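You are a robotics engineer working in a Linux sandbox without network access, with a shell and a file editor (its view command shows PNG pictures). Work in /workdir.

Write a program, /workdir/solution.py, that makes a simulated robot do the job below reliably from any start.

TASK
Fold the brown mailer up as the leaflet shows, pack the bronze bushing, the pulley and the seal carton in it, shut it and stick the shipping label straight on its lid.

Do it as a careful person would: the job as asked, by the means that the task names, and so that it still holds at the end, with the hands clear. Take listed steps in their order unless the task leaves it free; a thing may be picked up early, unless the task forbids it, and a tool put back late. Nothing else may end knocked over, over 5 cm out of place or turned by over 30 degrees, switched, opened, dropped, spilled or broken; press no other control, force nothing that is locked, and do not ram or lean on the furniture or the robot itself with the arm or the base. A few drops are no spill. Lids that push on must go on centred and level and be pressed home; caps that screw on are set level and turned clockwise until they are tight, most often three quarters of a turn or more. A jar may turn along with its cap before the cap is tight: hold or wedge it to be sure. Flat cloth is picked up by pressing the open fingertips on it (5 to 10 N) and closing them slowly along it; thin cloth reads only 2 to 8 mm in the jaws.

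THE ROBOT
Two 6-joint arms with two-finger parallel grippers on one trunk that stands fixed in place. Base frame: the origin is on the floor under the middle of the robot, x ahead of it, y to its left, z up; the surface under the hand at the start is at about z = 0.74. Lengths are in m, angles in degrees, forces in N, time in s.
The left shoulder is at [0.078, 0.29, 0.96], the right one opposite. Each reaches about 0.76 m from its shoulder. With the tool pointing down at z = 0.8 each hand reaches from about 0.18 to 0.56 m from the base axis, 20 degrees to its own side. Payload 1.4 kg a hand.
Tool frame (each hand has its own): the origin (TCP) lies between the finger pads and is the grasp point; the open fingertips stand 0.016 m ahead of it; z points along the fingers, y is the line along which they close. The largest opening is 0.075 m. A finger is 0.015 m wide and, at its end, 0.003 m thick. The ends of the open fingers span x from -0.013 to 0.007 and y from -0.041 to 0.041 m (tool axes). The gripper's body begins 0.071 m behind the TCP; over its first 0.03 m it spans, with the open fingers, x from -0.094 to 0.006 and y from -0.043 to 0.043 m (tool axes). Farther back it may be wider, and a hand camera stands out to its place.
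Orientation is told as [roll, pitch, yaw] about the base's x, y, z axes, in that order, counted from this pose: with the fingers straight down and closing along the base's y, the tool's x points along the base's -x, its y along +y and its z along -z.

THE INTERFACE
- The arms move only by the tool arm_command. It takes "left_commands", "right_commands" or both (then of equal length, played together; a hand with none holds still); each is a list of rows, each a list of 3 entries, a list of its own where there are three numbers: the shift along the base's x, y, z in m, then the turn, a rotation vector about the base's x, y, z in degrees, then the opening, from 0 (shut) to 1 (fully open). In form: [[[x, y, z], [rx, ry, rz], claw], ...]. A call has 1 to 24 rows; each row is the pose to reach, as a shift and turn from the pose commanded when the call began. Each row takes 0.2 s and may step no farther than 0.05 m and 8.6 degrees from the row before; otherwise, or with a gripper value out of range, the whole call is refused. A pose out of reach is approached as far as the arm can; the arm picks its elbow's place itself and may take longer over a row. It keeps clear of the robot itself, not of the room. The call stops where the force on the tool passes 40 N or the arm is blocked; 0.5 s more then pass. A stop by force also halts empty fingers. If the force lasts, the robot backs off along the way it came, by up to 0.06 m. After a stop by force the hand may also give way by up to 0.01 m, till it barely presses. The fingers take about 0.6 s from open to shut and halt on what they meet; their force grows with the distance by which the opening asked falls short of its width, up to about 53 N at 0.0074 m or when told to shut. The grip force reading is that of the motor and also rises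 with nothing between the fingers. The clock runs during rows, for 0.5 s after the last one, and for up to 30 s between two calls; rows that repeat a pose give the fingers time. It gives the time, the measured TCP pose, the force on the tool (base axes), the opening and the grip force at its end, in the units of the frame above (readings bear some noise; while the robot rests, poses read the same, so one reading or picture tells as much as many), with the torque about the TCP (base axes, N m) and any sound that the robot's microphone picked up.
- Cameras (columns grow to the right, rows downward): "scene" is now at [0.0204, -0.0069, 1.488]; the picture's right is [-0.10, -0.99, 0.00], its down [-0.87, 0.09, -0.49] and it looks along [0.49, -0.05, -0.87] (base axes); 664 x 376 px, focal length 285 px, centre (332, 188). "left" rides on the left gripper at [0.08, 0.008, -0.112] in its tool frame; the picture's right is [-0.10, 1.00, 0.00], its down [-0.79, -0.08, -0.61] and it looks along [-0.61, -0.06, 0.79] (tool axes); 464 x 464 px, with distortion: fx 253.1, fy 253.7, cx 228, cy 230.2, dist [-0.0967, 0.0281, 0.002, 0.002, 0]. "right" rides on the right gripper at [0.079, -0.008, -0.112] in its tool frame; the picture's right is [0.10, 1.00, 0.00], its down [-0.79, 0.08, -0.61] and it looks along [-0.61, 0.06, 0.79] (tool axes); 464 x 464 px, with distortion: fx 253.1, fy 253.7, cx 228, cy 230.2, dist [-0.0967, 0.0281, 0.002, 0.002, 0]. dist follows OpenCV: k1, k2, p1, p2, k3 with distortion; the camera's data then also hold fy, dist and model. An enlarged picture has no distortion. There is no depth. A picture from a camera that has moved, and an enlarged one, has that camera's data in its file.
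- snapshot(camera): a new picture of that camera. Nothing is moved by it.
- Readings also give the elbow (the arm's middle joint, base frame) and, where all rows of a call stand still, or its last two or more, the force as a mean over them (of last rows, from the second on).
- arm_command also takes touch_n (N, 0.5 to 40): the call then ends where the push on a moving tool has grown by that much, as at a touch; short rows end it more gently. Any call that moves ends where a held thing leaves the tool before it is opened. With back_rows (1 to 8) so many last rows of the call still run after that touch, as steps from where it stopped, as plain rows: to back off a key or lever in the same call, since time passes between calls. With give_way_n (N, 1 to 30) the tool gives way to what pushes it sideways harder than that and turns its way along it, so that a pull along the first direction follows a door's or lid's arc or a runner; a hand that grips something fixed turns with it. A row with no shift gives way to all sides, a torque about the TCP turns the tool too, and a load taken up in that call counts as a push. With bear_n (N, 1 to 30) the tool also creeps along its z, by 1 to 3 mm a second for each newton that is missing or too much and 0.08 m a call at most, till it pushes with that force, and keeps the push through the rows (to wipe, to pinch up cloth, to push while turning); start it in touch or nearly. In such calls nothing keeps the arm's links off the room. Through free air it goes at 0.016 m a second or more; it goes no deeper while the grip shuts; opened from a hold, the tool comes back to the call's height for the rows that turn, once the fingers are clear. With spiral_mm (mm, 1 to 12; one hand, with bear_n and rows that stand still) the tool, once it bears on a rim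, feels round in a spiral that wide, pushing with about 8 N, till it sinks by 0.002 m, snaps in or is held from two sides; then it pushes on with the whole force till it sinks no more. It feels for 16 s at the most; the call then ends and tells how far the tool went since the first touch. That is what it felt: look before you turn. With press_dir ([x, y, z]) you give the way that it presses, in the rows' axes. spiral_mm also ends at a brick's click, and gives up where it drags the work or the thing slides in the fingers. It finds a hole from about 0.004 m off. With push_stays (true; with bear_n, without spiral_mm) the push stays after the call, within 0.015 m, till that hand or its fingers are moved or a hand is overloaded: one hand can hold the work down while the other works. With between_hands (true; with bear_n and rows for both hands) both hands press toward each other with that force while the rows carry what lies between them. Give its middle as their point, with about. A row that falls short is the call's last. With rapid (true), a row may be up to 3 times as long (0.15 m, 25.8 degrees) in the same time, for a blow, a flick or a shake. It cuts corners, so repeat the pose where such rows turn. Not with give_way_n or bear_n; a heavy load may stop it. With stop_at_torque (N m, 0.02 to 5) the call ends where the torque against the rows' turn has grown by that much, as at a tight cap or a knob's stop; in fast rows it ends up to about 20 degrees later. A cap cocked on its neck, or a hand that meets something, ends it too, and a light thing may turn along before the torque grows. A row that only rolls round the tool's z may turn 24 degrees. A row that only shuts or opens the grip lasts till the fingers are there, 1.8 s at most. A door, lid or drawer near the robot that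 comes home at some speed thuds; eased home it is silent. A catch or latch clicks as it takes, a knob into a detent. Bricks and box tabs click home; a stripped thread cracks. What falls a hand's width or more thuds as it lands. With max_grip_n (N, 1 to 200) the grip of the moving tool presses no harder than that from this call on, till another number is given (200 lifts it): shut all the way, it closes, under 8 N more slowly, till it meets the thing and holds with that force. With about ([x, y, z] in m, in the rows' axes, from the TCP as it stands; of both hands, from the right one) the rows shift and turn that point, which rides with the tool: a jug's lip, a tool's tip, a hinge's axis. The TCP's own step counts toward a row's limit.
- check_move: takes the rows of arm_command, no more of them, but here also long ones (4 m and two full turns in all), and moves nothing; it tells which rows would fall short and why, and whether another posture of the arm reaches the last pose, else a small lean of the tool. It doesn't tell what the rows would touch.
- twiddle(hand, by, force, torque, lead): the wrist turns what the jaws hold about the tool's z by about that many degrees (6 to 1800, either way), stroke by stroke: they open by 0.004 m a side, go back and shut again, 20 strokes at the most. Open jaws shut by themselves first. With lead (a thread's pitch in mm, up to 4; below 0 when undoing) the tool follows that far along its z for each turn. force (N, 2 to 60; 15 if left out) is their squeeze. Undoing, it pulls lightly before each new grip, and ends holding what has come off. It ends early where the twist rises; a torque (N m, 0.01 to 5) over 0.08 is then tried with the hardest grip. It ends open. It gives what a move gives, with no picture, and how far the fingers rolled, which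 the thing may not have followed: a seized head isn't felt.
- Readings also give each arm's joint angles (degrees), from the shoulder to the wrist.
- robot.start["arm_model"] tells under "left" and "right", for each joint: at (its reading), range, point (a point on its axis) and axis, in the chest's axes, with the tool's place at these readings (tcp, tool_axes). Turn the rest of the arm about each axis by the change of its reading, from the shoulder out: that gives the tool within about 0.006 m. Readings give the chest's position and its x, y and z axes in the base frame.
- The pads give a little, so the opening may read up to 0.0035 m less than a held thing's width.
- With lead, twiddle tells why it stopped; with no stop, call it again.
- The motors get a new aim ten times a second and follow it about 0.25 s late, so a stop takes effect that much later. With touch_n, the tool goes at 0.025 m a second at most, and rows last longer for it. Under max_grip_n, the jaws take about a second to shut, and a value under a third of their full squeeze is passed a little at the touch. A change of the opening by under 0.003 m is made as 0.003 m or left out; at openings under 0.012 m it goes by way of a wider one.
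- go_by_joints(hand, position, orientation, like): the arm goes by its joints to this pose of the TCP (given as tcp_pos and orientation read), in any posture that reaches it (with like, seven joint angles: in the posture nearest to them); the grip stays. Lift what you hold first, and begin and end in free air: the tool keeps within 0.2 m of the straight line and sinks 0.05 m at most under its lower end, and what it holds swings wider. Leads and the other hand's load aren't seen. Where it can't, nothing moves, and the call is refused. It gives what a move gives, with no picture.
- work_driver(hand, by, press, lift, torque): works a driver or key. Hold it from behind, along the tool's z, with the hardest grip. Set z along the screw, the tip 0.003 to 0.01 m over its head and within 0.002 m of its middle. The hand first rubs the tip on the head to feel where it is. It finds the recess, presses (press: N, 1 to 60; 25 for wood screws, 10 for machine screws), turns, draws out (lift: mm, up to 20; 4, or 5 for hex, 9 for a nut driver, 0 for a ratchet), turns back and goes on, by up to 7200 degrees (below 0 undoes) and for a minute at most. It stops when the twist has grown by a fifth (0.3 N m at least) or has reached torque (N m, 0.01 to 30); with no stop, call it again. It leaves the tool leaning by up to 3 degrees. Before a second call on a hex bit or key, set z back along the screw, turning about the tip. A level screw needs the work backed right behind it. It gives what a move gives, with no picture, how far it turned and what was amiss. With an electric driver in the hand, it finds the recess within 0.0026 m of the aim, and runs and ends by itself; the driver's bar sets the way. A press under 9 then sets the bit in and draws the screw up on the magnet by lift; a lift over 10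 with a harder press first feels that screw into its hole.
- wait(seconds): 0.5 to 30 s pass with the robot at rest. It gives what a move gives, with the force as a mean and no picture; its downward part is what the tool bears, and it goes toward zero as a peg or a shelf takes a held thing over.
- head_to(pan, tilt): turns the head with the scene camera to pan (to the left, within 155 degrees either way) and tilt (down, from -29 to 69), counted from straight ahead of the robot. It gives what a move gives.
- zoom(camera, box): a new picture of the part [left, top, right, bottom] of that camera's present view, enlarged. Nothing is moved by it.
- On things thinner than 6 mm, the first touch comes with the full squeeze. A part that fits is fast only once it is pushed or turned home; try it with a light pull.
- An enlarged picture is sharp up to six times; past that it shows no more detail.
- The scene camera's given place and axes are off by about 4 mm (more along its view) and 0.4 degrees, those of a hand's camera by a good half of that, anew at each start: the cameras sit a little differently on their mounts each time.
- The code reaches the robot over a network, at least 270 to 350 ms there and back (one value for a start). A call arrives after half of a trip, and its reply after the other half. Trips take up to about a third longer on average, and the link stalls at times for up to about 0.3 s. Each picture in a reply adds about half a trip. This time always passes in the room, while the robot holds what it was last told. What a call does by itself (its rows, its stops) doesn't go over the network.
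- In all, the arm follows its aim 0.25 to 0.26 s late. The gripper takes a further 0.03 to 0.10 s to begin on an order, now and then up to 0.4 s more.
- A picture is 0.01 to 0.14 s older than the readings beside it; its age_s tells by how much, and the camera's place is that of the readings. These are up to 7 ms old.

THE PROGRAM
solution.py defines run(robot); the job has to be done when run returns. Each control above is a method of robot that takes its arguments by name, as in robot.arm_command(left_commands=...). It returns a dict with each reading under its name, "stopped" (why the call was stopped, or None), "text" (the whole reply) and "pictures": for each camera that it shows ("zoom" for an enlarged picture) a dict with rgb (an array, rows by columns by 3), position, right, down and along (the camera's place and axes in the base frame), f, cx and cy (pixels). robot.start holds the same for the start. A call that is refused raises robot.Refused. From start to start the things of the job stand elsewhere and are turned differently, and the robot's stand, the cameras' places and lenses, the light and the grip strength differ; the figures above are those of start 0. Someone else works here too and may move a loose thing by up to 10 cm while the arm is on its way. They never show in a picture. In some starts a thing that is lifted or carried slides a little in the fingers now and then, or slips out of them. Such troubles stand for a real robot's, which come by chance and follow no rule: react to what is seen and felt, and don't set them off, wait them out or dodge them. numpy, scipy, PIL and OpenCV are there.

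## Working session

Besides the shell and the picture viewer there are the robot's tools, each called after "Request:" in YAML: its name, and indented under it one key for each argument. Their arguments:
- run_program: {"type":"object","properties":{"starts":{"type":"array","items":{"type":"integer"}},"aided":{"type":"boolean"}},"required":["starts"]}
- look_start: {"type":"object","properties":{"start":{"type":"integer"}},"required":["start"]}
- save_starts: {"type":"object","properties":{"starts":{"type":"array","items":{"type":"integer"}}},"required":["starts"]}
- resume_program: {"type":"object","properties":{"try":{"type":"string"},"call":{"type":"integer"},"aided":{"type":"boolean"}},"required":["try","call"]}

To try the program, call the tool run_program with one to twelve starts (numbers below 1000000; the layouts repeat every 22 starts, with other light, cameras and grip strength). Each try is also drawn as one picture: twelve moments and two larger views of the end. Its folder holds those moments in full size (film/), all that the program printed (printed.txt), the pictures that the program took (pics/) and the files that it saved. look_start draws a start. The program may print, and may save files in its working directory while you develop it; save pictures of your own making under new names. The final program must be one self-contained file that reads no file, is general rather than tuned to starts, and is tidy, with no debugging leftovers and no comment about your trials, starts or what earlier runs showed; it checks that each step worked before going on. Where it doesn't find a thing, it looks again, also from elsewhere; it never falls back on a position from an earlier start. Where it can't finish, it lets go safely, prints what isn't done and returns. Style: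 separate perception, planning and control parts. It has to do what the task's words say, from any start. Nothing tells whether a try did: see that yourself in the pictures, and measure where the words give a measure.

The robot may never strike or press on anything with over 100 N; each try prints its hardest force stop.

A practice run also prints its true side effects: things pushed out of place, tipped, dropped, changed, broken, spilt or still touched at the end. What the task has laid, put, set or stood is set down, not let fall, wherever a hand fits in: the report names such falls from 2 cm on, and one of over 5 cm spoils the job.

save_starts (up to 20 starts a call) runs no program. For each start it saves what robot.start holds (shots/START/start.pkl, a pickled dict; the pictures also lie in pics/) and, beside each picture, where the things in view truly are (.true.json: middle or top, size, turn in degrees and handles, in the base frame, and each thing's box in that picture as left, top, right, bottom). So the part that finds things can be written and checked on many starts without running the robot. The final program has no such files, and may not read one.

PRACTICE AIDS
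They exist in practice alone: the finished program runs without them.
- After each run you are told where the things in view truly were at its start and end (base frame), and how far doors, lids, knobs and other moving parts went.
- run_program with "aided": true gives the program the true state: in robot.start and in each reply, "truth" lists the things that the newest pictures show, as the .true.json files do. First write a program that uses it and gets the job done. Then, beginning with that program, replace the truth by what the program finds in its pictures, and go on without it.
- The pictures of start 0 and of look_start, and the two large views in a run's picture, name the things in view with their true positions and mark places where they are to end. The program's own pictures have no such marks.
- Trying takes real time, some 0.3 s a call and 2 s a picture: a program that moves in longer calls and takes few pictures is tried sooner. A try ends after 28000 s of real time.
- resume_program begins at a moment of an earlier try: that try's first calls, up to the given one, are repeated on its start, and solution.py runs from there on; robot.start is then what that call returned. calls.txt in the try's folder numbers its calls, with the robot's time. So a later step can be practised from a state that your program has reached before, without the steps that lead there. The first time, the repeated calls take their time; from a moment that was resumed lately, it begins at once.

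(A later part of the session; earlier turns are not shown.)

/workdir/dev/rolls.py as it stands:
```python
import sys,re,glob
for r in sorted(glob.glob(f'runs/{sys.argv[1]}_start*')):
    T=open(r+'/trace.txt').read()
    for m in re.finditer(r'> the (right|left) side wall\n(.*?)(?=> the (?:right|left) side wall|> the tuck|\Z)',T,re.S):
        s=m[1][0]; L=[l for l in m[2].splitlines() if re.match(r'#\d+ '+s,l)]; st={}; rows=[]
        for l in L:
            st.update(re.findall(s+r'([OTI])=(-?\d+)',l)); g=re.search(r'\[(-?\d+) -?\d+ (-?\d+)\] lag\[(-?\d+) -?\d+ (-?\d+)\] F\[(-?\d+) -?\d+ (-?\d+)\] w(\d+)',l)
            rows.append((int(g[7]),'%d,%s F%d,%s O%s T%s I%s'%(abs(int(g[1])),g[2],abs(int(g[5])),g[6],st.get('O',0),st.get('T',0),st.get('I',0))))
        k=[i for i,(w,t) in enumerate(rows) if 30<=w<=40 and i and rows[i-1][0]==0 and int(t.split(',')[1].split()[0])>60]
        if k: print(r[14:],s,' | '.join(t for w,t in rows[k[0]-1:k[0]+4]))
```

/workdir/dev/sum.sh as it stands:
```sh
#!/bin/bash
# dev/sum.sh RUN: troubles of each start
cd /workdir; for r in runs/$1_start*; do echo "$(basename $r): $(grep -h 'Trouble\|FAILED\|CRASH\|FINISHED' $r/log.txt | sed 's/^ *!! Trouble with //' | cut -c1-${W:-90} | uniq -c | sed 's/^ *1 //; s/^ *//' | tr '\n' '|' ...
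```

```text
truly, at the start (base frame, m): brown mailer middle [0.482, 0.039, 0.741], turned 132.0 degrees; bronze bushing middle [0.516, 0.287, 0.749], turned 23.0 degrees; brown mailer inside top [0.479, 0.037, 0.743], turned 132.0 degrees; pulley middle [0.554, 0.414, 0.748], turned 35.0 degrees; seal carton middle [0.586, 0.19, 0.748], turned 10.0 degrees; shipping label middle [0.448, -0.339, 0.815], turned -124.0 degrees; brown mailer right lid wing middle [0.29, 0.009, 0.741], turned to 0.0 degrees (shut 90.0, open 0.0); brown mailer tuck flap middle [0.301, -0.121, 0.741], turned to -0.0 degrees (shut 90.0, open 0.0); brown mailer lid middle [0.359, -0.07, 0.741], turned to -0.0 degrees (shut 90.0, open 0.0); brown mailer right back ear middle [0.346, 0.069, 0.741], turned to 0.0 degrees (shut 90.0, open 0.0); brown mailer back wall middle [0.42, -0.016, 0.741], turned to -0.0 degrees (shut 90.0, open 0.0); brown mailer left lid wing middle [0.429, -0.148, 0.741], turned to 0.0 degrees (shut 90.0, open 0.0); brown mailer right outer wall middle [0.399, 0.133, 0.741], turned to -0.0 degrees (shut 90.0, open 0.0); brown mailer right wall top middle [0.376, 0.159, 0.741], turned to -0.0 degrees (shut 90.0, open 0.0); brown mailer left back ear middle [0.496, -0.099, 0.741], turned to 0.0 degrees (shut 90.0, open 0.0); brown mailer right inner wall middle [0.353, 0.184, 0.741], turned to -0.0 degrees (shut 90.0, open 0.0)
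truly, at the end (base frame, m): brown mailer middle [0.4, 0.034, 0.741], turned -95.0 degrees; bronze bushing middle [0.412, 0.083, 0.752], turned 8.0 degrees; shipping label middle [0.401, 0.008, 0.804], turned -97.0 degrees; label feeder middle [0.488, -0.366, 0.777], turned -124.0 degrees; brown mailer left wall top middle [0.408, 0.124, 0.805], turned to 80.3 degrees (shut 90.0, open 0.0); brown mailer left outer wall middle [0.408, 0.127, 0.773], turned to 89.6 degrees (shut 90.0, open 0.0)
truly, parts that move: brown mailer right lid wing turns from 90 (shut) to 0 (open) degrees: 0 at the start, -0.3 to 172 on the way, 94.5 at the end; brown mailer tuck flap turns from 90 (shut) to 0 (open) degrees: -0 at the start, -0 to 135.2 on the way, 88.1 at the end; brown mailer lid turns from 90 (shut) to 0 (open) degrees: -0 at the start, -64.6 to 91.5 on the way, 91.5 at the end; brown mailer right back ear turns from 90 (shut) to 0 (open) degrees: 0 at the start, -40.3 to 172 on the way, 89.5 at the end; brown mailer back wall turns from 90 (shut) to 0 (open) degrees: -0 at the start, -0.1 to 159.3 on the way, 91.1 at the end; brown mailer left lid wing turns from 90 (shut) to 0 (open) degrees: 0 at the start, 0 to 172 on the way, 94.2 at the end; brown mailer right outer wall turns from 90 (shut) to 0 (open) degrees: -0 at the start, -0.1 to 90.6 on the way, 89.6 at the end; brown mailer right wall top turns from 90 (shut) to 0 (open) degrees: -0 at the start, -1 to 98 on the way, 82.2 at the end

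start 210: the program ran to its end; ended at 2408 s after 1023 calls; force stops 0; side effects: none; picture: runs/118_start210/film.png
truly, at the start (base frame, m): brown mailer middle [0.36, -0.036, 0.741], turned 145.0 degrees; bronze bushing middle [0.378, 0.181, 0.749], turned 32.0 degrees; brown mailer inside top [0.357, -0.039, 0.743], turned 145.0 degrees; pulley middle [0.43, 0.25, 0.748], turned -78.0 degrees; seal carton middle [0.493, 0.109, 0.748], turned 172.0 degrees; shipping label middle [0.379, -0.43, 0.815], turned -58.0 degrees; brown mailer back wall middle [0.312, -0.104, 0.741], turned to -0.0 degrees (shut 90.0, open 0.0); brown mailer lid middle [0.265, -0.17, 0.741], turned to -0.0 degrees (shut 90.0, open 0.0); brown mailer left back ear middle [0.405, -0.167, 0.741], turned to 0.0 degrees (shut 90.0, open 0.0); brown mailer right back ear middle [0.221, -0.037, 0.741], turned to 0.0 degrees (shut 90.0, open 0.0); brown mailer left lid wing middle [0.351, -0.23, 0.741], turned to 0.0 degrees (shut 90.0, open 0.0); brown mailer right lid wing middle [0.179, -0.109, 0.741], turned to 0.0 degrees (shut 90.0, open 0.0); brown mailer tuck flap middle [0.22, -0.234, 0.741], turned to -0.0 degrees (shut 90.0, open 0.0); brown mailer left outer wall middle [0.462, -0.107, 0.741], turned to -0.0 degrees (shut 90.0, open 0.0); brown mailer right outer wall middle [0.257, 0.036, 0.741], turned to -0.0 degrees (shut 90.0, open 0.0); brown mailer front wall middle [0.407, 0.032, 0.741], turned to 0.0 degrees (shut 90.0, open 0.0)
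truly, at the end (base frame, m): brown mailer middle [0.409, 0.029, 0.741], turned -89.0 degrees; bronze bushing middle [0.406, 0.079, 0.752], turned 55.0 degrees; shipping label middle [0.413, 0.01, 0.804], turned -87.0 degrees; label feeder middle [0.42, -0.405, 0.777], turned -58.0 degrees; brown mailer left wall top middle [0.407, 0.119, 0.805], turned to 81.4 degrees (shut 90.0, open 0.0)
truly, parts that move: brown mailer back wall turns from 90 (shut) to 0 (open) degrees: -0 at the start, -0 to 158.7 on the way, 91.2 at the end; brown mailer lid turns from 90 (shut) to 0 (open) degrees: -0 at the start, -63.9 to 91.5 on the way, 91.5 at the end; brown mailer left back ear turns from 90 (shut) to 0 (open) degrees: 0 at the start, -70.6 to 172 on the way, 89.5 at the end; brown mailer right back ear turns from 90 (shut) to 0 (open) degrees: 0 at the start, -70.6 to 172 on the way, 89.5 at the end; brown mailer left lid wing turns from 90 (shut) to 0 (open) degrees: 0 at the start, 0 to 172 on the way, 93.9 at the end; brown mailer right lid wing turns from 90 (shut) to 0 (open) degrees: 0 at the start, 0 to 172 on the way, 93.8 at the end; brown mailer tuck flap turns from 90 (shut) to 0 (open) degrees: -0 at the start, -0 to 134.5 on the way, 88.1 at the end; brown mailer left outer wall turns from 90 (shut) to 0 (open) degrees: -0 at the start, -0.1 to 90.6 on the way, 89.6 at the end

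start 213: the program ran to its end; ended at 1811 s after 735 calls; force stops 0; side effects: none; picture: runs/118_start213/film.png
truly, at the start (base frame, m): brown mailer middle [0.461, 0.135, 0.741], turned -95.0 degrees; bronze bushing middle [0.581, 0.303, 0.749], turned 83.0 degrees; brown mailer inside top [0.465, 0.135, 0.743], turned -95.0 degrees; pulley middle [0.745, 0.274, 0.748], turned 18.0 degrees; seal carton middle [0.511, 0.436, 0.748], turned -37.0 degrees; shipping label middle [0.412, -0.253, 0.815], turned -114.0 degrees; brown mailer left front ear middle [0.39, 0.255, 0.741], turned to -0.0 degrees (shut 90.0, open 0.0); brown mailer left wall top middle [0.476, 0.294, 0.741], turned to -0.0 degrees (shut 90.0, open 0.0); brown mailer right front ear middle [0.369, 0.031, 0.741], turned to -0.0 degrees (shut 90.0, open 0.0); brown mailer left outer wall middle [0.473, 0.26, 0.741], turned to -0.0 degrees (shut 90.0, open 0.0); brown mailer left inner wall middle [0.479, 0.328, 0.741], turned to -0.0 degrees (shut 90.0, open 0.0); brown mailer front wall middle [0.379, 0.143, 0.741], turned to 0.0 degrees (shut 90.0, open 0.0); brown mailer right inner wall middle [0.443, -0.058, 0.741], turned to -0.0 degrees (shut 90.0, open 0.0); brown mailer right wall top middle [0.446, -0.024, 0.741], turned to -0.0 degrees (shut 90.0, open 0.0); brown mailer right outer wall middle [0.449, 0.011, 0.741], turned to -0.0 degrees (shut 90.0, open 0.0); brown mailer left back ear middle [0.553, 0.239, 0.741], turned to 0.0 degrees (shut 90.0, open 0.0)
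truly, at the end (base frame, m): brown mailer middle [0.398, 0.135, 0.741], turned -89.0 degrees; bronze bushing middle [0.43, 0.591, 0.749], turned 145.0 degrees; brown mailer inside top [0.402, 0.135, 0.743], turned -89.0 degrees; pulley middle [0.406, 0.47, 0.748], turned 89.0 degrees; seal carton middle [0.511, 0.436, 0.748], turned -37.0 degrees; shipping label middle [0.412, -0.253, 0.815], turned -114.0 degrees; brown mailer left wall top middle [0.396, 0.267, 0.795], turned to 37.6 degrees (shut 90.0, open 0.0); brown mailer left inner wall middle [0.396, 0.237, 0.806], turned to 75.4 degrees (shut 90.0, open 0.0); brown mailer left lid wing middle [0.463, 0.241, 0.852], turned to 1.1 degrees (shut 90.0, open 0.0); brown mailer left outer wall middle [0.396, 0.247, 0.766], turned to 51.9 degrees (shut 90.0, open 0.0); brown mailer left front ear middle [0.367, 0.224, 0.772], turned to 89.7 degrees (shut 90.0, open 0.0); label feeder middle [0.456, -0.273, 0.777], turned -114.0 degrees; brown mailer left back ear middle [0.425, 0.225, 0.771], turned to 89.1 degrees (shut 90.0, open 0.0); brown mailer front wall middle [0.346, 0.134, 0.773], turned to 88.9 degrees (shut 90.0, open 0.0); brown mailer tuck flap middle [0.482, 0.136, 0.926], turned to 20.1 degrees (shut 90.0, open 0.0); brown mailer lid middle [0.465, 0.136, 0.852], turned to -20.6 degrees (shut 90.0, open 0.0)
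truly, parts that move: brown mailer left front ear turns from 90 (shut) to 0 (open) degrees: -0 at the start, -78.7 to 172 on the way, 89.7 at the end; brown mailer left wall top turns from 90 (shut) to 0 (open) degrees: -0 at the start, -3.1 to 66.1 on the way, 37.6 at the end; brown mailer right front ear turns from 90 (shut) to 0 (open) degrees: -0 at the start, -78.7 to 172 on the way, 89.5 at the end; brown mailer left outer wall turns from 90 (shut) to 0 (open) degrees: -0 at the start, -0.2 to 90.6 on the way, 51.9 at the end; brown mailer left inner wall turns from 90 (shut) to 0 (open) degrees: -0 at the start, -0 to 134.3 on the way, 75.4 at the end; brown mailer front wall turns from 90 (shut) to 0 (open) degrees: 0 at the start, 0 to 163 on the way, 88.9 at the end; brown mailer right inner wall turns from 90 (shut) to 0 (open) degrees: -0 at the start, -0.1 to 110.2 on the way, 98.4 at the end; brown mailer right wall top turns from 90 (shut) to 0 (open) degrees: -0 at the start, -1.1 to 97.9 on the way, 80.9 at the end

start 214: the program ran to its end; ended at 2281 s after 982 calls; force stops 0; side effects: none; picture: runs/118_start214/film.png
truly, at the start (base frame, m): brown mailer middle [0.431, 0.008, 0.741], turned -136.0 degrees; bronze bushing middle [0.496, 0.224, 0.749], turned -100.0 degrees; brown mailer inside top [0.434, 0.005, 0.743], turned -136.0 degrees; pulley middle [0.417, 0.299, 0.748], turned -156.0 degrees; seal carton middle [0.623, 0.241, 0.748], turned -107.0 degrees; shipping label middle [0.607, -0.302, 0.815], turned -93.0 degrees; brown mailer right wall top middle [0.317, -0.104, 0.741], turned to -0.0 degrees (shut 90.0, open 0.0); brown mailer right outer wall middle [0.342, -0.08, 0.741], turned to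 -0.0 degrees (shut 90.0, open 0.0); brown mailer right inner wall middle [0.293, -0.128, 0.741], turned to -0.0 degrees (shut 90.0, open 0.0); brown mailer right front ear middle [0.294, -0.013, 0.741], turned to -0.0 degrees (shut 90.0, open 0.0); brown mailer right back ear middle [0.408, -0.129, 0.741], turned to 0.0 degrees (shut 90.0, open 0.0); brown mailer left front ear middle [0.455, 0.145, 0.741], turned to -0.0 degrees (shut 90.0, open 0.0); brown mailer front wall middle [0.373, 0.067, 0.741], turned to 0.0 degrees (shut 90.0, open 0.0); brown mailer back wall middle [0.489, -0.052, 0.741], turned to -0.0 degrees (shut 90.0, open 0.0); brown mailer right lid wing middle [0.471, -0.183, 0.741], turned to 0.0 degrees (shut 90.0, open 0.0); brown mailer left outer wall middle [0.521, 0.095, 0.741], turned to -0.0 degrees (shut 90.0, open 0.0)
truly, at the end (base frame, m): brown mailer middle [0.399, 0.038, 0.741], turned -85.0 degrees; bronze bushing middle [0.405, 0.09, 0.752], turned -80.0 degrees; shipping label middle [0.405, 0.01, 0.804], turned -87.0 degrees; brown mailer left wall top middle [0.392, 0.128, 0.805], turned to 81.5 degrees (shut 90.0, open 0.0); brown mailer left outer wall middle [0.391, 0.131, 0.773], turned to 89.6 degrees (shut 90.0, open 0.0); brown mailer left inner wall middle [0.392, 0.124, 0.775], turned to 97.7 degrees (shut 90.0, open 0.0)
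truly, parts that move: brown mailer right wall top turns from 90 (shut) to 0 (open) degrees: -0 at the start, -0.1 to 83.3 on the way, 81.3 at the end; brown mailer right outer wall turns from 90 (shut) to 0 (open) degrees: -0 at the start, -0.1 to 90.6 on the way, 89.6 at the end; brown mailer right inner wall turns from 90 (shut) to 0 (open) degrees: -0 at the start, -0 to 110.9 on the way, 97.9 at the end; brown mailer right front ear turns from 90 (shut) to 0 (open) degrees: -0 at the start, -78.4 to 172 on the way, 89.5 at the end; brown mailer right back ear turns from 90 (shut) to 0 (open) degrees: 0 at the start, -70.1 to 170.6 on the way, 89.5 at the end; brown mailer left front ear turns from 90 (shut) to 0 (open) degrees: -0 at the start, -78.4 to 172 on the way, 89.5 at the end; brown mailer front wall turns from 90 (shut) to 0 (open) degrees: 0 at the start, 0 to 162.9 on the way, 89.3 at the end; brown mailer back wall turns from 90 (shut) to 0 (open) degrees: -0 at the start, -0 to 158.6 on the way, 91.2 at the end

start 217: the program ran to its end; ended at 1781 s after 766 calls; force stops 1, the hardest at 45 N; side effects: none; picture: runs/118_start217/film.png
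truly, at the start (base frame, m): brown mailer middle [0.489, 0.12, 0.741], turned 126.0 degrees; bronze bushing middle [0.366, 0.439, 0.749], turned -31.0 degrees; brown mailer inside top [0.486, 0.117, 0.743], turned 126.0 degrees; pulley middle [0.501, 0.417, 0.748], turned 103.0 degrees; seal carton middle [0.691, 0.348, 0.748], turned -111.0 degrees; shipping label middle [0.601, -0.137, 0.815], turned -124.0 degrees; brown mailer tuck flap middle [0.294, -0.024, 0.741], turned to -0.0 degrees (shut 90.0, open 0.0); brown mailer lid middle [0.356, 0.022, 0.741], turned to -0.0 degrees (shut 90.0, open 0.0); brown mailer right inner wall middle [0.374, 0.276, 0.741], turned to -0.0 degrees (shut 90.0, open 0.0); brown mailer right lid wing middle [0.294, 0.107, 0.741], turned to 0.0 degrees (shut 90.0, open 0.0); brown mailer right wall top middle [0.394, 0.249, 0.741], turned to -0.0 degrees (shut 90.0, open 0.0); brown mailer left lid wing middle [0.419, -0.062, 0.741], turned to 0.0 degrees (shut 90.0, open 0.0); brown mailer right back ear middle [0.356, 0.162, 0.741], turned to 0.0 degrees (shut 90.0, open 0.0); brown mailer right outer wall middle [0.415, 0.221, 0.741], turned to -0.0 degrees (shut 90.0, open 0.0); brown mailer back wall middle [0.422, 0.071, 0.741], turned to -0.0 degrees (shut 90.0, open 0.0); brown mailer right front ear middle [0.488, 0.259, 0.741], turned to -0.0 degrees (shut 90.0, open 0.0)
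truly, at the end (base frame, m): brown mailer middle [0.402, 0.134, 0.741], turned -90.0 degrees; bronze bushing middle [0.383, 0.591, 0.749], turned -10.0 degrees; brown mailer inside top [0.406, 0.134, 0.743], turned -90.0 degrees; pulley middle [0.501, 0.417, 0.748], turned 103.0 degrees; seal carton middle [0.324, 0.532, 0.748], turned 36.0 degrees; shipping label middle [0.601, -0.137, 0.815], turned -124.0 degrees; brown mailer left wall top middle [0.403, 0.266, 0.795], turned to 36.6 degrees (shut 90.0, open 0.0); brown mailer left inner wall middle [0.402, 0.237, 0.806], turned to 75.5 degrees (shut 90.0, open 0.0); brown mailer left lid wing middle [0.469, 0.238, 0.852], turned to 1.1 degrees (shut 90.0, open 0.0); brown mailer left outer wall middle [0.403, 0.247, 0.766], turned to 51.9 degrees (shut 90.0, open 0.0); brown mailer left front ear middle [0.373, 0.224, 0.772], turned to 89.7 degrees (shut 90.0, open 0.0); brown mailer left back ear middle [0.431, 0.224, 0.771], turned to 89.1 degrees (shut 90.0, open 0.0); brown mailer front wall middle [0.349, 0.134, 0.773], turned to 88.7 degrees (shut 90.0, open 0.0); brown mailer tuck flap middle [0.484, 0.133, 0.927], turned to 20.6 degrees (shut 90.0, open 0.0); brown mailer lid middle [0.468, 0.133, 0.852], turned to -20.1 degrees (shut 90.0, open 0.0)
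truly, parts that move: brown mailer tuck flap turns from 90 (shut) to 0 (open) degrees: -0 at the start, -0 to 55.4 on the way, 20.6 at the end; brown mailer lid turns from 90 (shut) to 0 (open) degrees: -0 at the start, -41.7 to 12.6 on the way, -20.1 at the end; brown mailer right inner wall turns from 90 (shut) to 0 (open) degrees: -0 at the start, -0 to 110.9 on the way, 98.6 at the end; brown mailer right lid wing turns from 90 (shut) to 0 (open) degrees: 0 at the start, 0 to 1.2 on the way, 1 at the end; brown mailer right wall top turns from 90 (shut) to 0 (open) degrees: -0 at the start, -0.6 to 89.1 on the way, 80.6 at the end; brown mailer left lid wing turns from 90 (shut) to 0 (open) degrees: 0 at the start, 0 to 5.6 on the way, 1.1 at the end; brown mailer right back ear turns from 90 (shut) to 0 (open) degrees: 0 at the start, -69.7 to 172 on the way, 89.5 at the end; brown mailer right outer wall turns from 90 (shut) to 0 (open) degrees: -0 at the start, -0.1 to 90.7 on the way, 89.6 at the end

start 218: the program ran to its end; ended at 2088 s after 904 calls; force stops 1, the hardest at 40 N; side effects: none; picture: runs/118_start218/film.png
truly, at the start (base frame, m): brown mailer middle [0.454, -0.016, 0.741], turned -51.0 degrees; bronze bushing middle [0.544, 0.217, 0.749], turned 82.0 degrees; brown mailer inside top [0.457, -0.014, 0.743], turned -51.0 degrees; pulley middle [0.547, 0.333, 0.748], turned -159.0 degrees; seal carton middle [0.429, 0.252, 0.748], turned 4.0 degrees; shipping label middle [0.477, -0.384, 0.815], turned -94.0 degrees; brown mailer front wall middle [0.389, -0.068, 0.741], turned to 0.0 degrees (shut 90.0, open 0.0); brown mailer left front ear middle [0.32, 0.021, 0.741], turned to -0.0 degrees (shut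 90.0, open 0.0); brown mailer right front ear middle [0.46, -0.155, 0.741], turned to -0.0 degrees (shut 90.0, open 0.0); brown mailer left outer wall middle [0.375, 0.081, 0.741], turned to -0.0 degrees (shut 90.0, open 0.0); brown mailer left wall top middle [0.354, 0.109, 0.741], turned to -0.0 degrees (shut 90.0, open 0.0); brown mailer right outer wall middle [0.532, -0.114, 0.741], turned to -0.0 degrees (shut 90.0, open 0.0); brown mailer left inner wall middle [0.332, 0.135, 0.741], turned to -0.0 degrees (shut 90.0, open 0.0); brown mailer back wall middle [0.518, 0.036, 0.741], turned to -0.0 degrees (shut 90.0, open 0.0); brown mailer right wall top middle [0.554, -0.141, 0.741], turned to -0.0 degrees (shut 90.0, open 0.0); brown mailer left back ear middle [0.447, 0.123, 0.741], turned to 0.0 degrees (shut 90.0, open 0.0)
truly, at the end (base frame, m): brown mailer middle [0.406, 0.027, 0.741], turned -90.0 degrees; bronze bushing middle [0.416, 0.082, 0.752], turned 113.0 degrees; shipping label middle [0.409, 0.004, 0.804], turned -91.0 degrees; label feeder middle [0.524, -0.387, 0.777], turned -94.0 degrees; brown mailer left wall top middle [0.406, 0.118, 0.805], turned to 79.8 degrees (shut 90.0, open 0.0)
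truly, parts that move: brown mailer front wall turns from 90 (shut) to 0 (open) degrees: 0 at the start, 0 to 162.9 on the way, 89.3 at the end; brown mailer left front ear turns from 90 (shut) to 0 (open) degrees: -0 at the start, -78.5 to 172 on the way, 89.5 at the end; brown mailer right front ear turns from 90 (shut) to 0 (open) degrees: -0 at the start, -78.5 to 172 on the way, 89.5 at the end; brown mailer left outer wall turns from 90 (shut) to 0 (open) degrees: -0 at the start, -0.1 to 90.6 on the way, 89.6 at the end; brown mailer left wall top turns from 90 (shut) to 0 (open) degrees: -0 at the start, -0.7 to 91.6 on the way, 79.8 at the end; brown mailer right outer wall turns from 90 (shut) to 0 (open) degrees: -0 at the start, -0.1 to 90.6 on the way, 89.6 at the end; brown mailer left inner wall turns from 90 (shut) to 0 (open) degrees: -0 at the start, -0 to 108.5 on the way, 99.4 at the end; brown mailer back wall turns from 90 (shut) to 0 (open) degrees: -0 at the start, -0.1 to 157.6 on the way, 91.1 at the end
```

```bash
cd /workdir && python3 dev/rolls.py 118 && bash dev/sum.sh 118
```

```text
124 r 82,88 F7,1 O91 T10 I29 | 86,85 F3,2 O91 T37 I35 | 83,75 F1,2 O91 T56 I35 | 83,69 F3,2 O91 T67 I35 | 88,64 F3,2 O87 T80 I35
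124 l 80,88 F4,1 O91 T12 I32 | 82,87 F0,1 O91 T29 I40 | 80,77 F1,5 O91 T37 I46 | 94,70 F0,5 O76 T58 I50 | 94,64 F1,8 O76 T64 I53
203 r 83,85 F8,-0 O90 T9 I30 | 88,86 F3,2 O90 T24 I39 | 84,76 F3,3 O90 T40 I43 | 82,70 F3,3 O90 T54 I43 | 89,61 F4,2 O85 T77 I43
203 l 81,88 F5,1 O90 T12 I32 | 82,87 F0,1 O90 T31 I37 | 81,77 F0,4 O90 T44 I39 | 91,67 F2,4 O80 T68 I39 | 92,63 F1,5 O80 T74 I39
204 r 84,86 F5,3 O91 T9 I28 | 87,86 F3,2 O91 T29 I36 | 84,77 F3,3 O91 T44 I38 | 83,69 F4,3 O91 T62 I38 | 88,62 F3,1 O88 T77 I38
204 l 80,88 F4,-0 O91 T12 I34 | 81,87 F0,0 O91 T28 I40 | 79,77 F2,5 O91 T33 I51 | 93,67 F1,3 O79 T38 I75 | 94,62 F1,4 O79 T38 I84
206 r 81,86 F6,2 O90 T9 I33 | 85,87 F2,0 O90 T22 I44 | 82,77 F3,3 O90 T28 I57 | 83,71 F4,2 O90 T28 I68 | 91,63 F3,3 O84 T28 I96
209 r 86,84 F8,1 O91 T9 I27 | 90,86 F1,1 O91 T28 I36 | 87,76 F1,3 O91 T46 I39 | 86,69 F4,3 O91 T63 I39 | 87,65 F3,4 O91 T66 I42
209 l 83,87 F5,0 O90 T10 I27 | 85,87 F1,0 O90 T28 I35 | 81,77 F1,4 O90 T42 I37 | 89,69 F1,3 O82 T64 I37 | 93,63 F1,5 O79 T76 I37
21 r 85,85 F8,1 O91 T8 I26 | 88,86 F1,1 O91 T32 I36 | 85,76 F1,2 O91 T51 I38 | 85,70 F4,3 O91 T62 I38 | 86,63 F3,2 O91 T78 I38
21 l 79,88 F4,1 O91 T14 I34 | 81,87 F1,0 O91 T31 I38 | 82,76 F2,4 O88 T40 I45 | 93,70 F1,6 O76 T59 I45 | 96,65 F1,6 O76 T69 I45
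210 r 83,87 F7,2 O91 T11 I32 | 85,87 F2,2 O91 T32 I38 | 83,77 F2,2 O91 T48 I41 | 84,70 F4,4 O91 T62 I41 | 85,66 F3,2 O91 T65 I46
210 l 84,86 F5,1 O91 T13 I31 | 84,86 F1,1 O91 T33 I37 | 82,77 F1,4 O91 T43 I40 | 91,68 F1,5 O81 T66 I40 | 97,66 F0,12 O76 T73 I40
213 r 83,85 F8,0 O91 T9 I33 | 87,87 F2,0 O91 T23 I42 | 84,76 F3,2 O91 T39 I48 | 84,70 F3,2 O91 T53 I48 | 90,61 F4,2 O86 T73 I48
213 l 79,88 F3,0 O91 T10 I33 | 82,89 F0,1 O91 T23 I40 | 81,77 F2,5 O89 T27 I56 | 92,69 F1,4 O79 T27 I79 | 94,62 F1,4 O79 T27 I92
214 r 83,86 F6,2 O90 T9 I28 | 89,86 F2,1 O90 T27 I36 | 85,78 F3,2 O90 T42 I39 | 84,68 F3,3 O90 T63 I39 | 86,66 F5,3 O90 T67 I39
214 l 79,88 F5,1 O91 T14 I35 | 80,87 F0,1 O91 T32 I38 | 81,76 F1,3 O88 T43 I44 | 95,71 F1,6 O74 T64 I42 | 98,68 F1,12 O69 T76 I36
214 l 82,75 F2,-0 O90 T53 I28 | 90,77 F2,1 O85 T55 I34 | 93,74 F1,1 O81 T60 I36 | 94,68 F0,4 O81 T68 I40 | 94,63 F0,4 O81 T74 I43
217 r 85,84 F8,1 O91 T8 I26 | 88,86 F2,1 O91 T28 I35 | 85,76 F3,3 O91 T46 I37 | 84,69 F5,3 O91 T60 I37 | 87,63 F2,2 O88 T75 I37
217 l 81,86 F5,0 O91 T12 I31 | 81,88 F1,0 O91 T26 I39 | 79,78 F1,5 O91 T30 I52 | 91,67 F1,5 O80 T32 I79 | 94,62 F0,4 O80 T32 I91
218 r 84,87 F7,2 O91 T10 I29 | 88,85 F3,1 O91 T33 I37 | 85,77 F3,3 O91 T49 I37 | 85,69 F3,3 O91 T64 I37 | 86,66 F4,4 O91 T66 I41
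218 l 80,88 F5,0 O91 T11 I29 | 82,88 F1,2 O91 T29 I37 | 79,77 F1,4 O91 T43 I40 | 92,68 F0,4 O77 T70 I40 | 92,65 F0,7 O77 T74 I40
118_start124: packing the pulley: stopped in row 6 (left hand): the held thing left the tool; the comman|packing the pulley: the pulley is not square in the grip|FINISHED|
118_start132: setting the pulley aside: the pulley is not square in the grip|setting the pulley aside: the pulley may have been moved|3 setting the pulley aside: the pulley is not square in the grip|FAILED setting the pulley aside did not come right|
118_start203: packing the pulley: the pulley is not square in the grip|packing the bronze bushing: the bronze bushing may have been moved|FINISHED|
118_start204: the front wall: stopped in row 5 (left hand): the force on the tool passed its limit at 43|the left side wall: the left hand cannot reach [0.4 0.3 0.8]|FAILED the left side wall did not come right|
118_start206: FAILED the right side wall did not come right|
118_start209: setting the bronze bushing aside: stopped in row 10 (left hand): the held thing left the t|dragging the blank: the left hand cannot reach [0.6 0.2 0.7]|FINISHED|
118_start21: setting the bronze bushing aside: the bronze bushing is not square in the grip|setting the bronze bushing aside: stopped in row 5 (left hand): the held thing left the to|FAILED the left side wall did not come right|
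118_start210: dragging the blank: the left hand cannot reach [0.5 0.1 0.7]|the left side wall: the left hand is held up|FINISHED|
118_start213: the left side wall: stopped in row 14 (left hand): the arm was blocked; the commanded pose|FAILED the left side wall did not come right|
118_start214: the left side wall: the left hand is held up|FINISHED|
118_start217: the front wall: stopped in row 12 (left hand): the force on the tool passed its limit at 4|FAILED the left side wall did not come right|
118_start218: the front wall: stopped in row 12 (left hand): the force on the tool passed its limit at 4|FINISHED|
```

```bash
cd /workdir && wc -l src/*
```

```text
   251 src/10_base.py
   171 src/20_arm.py
   195 src/30_belief.py
   199 src/35_edges.py
   171 src/37_shape.py
   118 src/40_things.py
   289 src/50_rig.py
   148 src/55_eyes.py
   226 src/60_plans.py
   236 src/62_strokes.py
   583 src/64_folds.py
   137 src/66_hands.py
   663 src/70_steps.py
  3387 total
```

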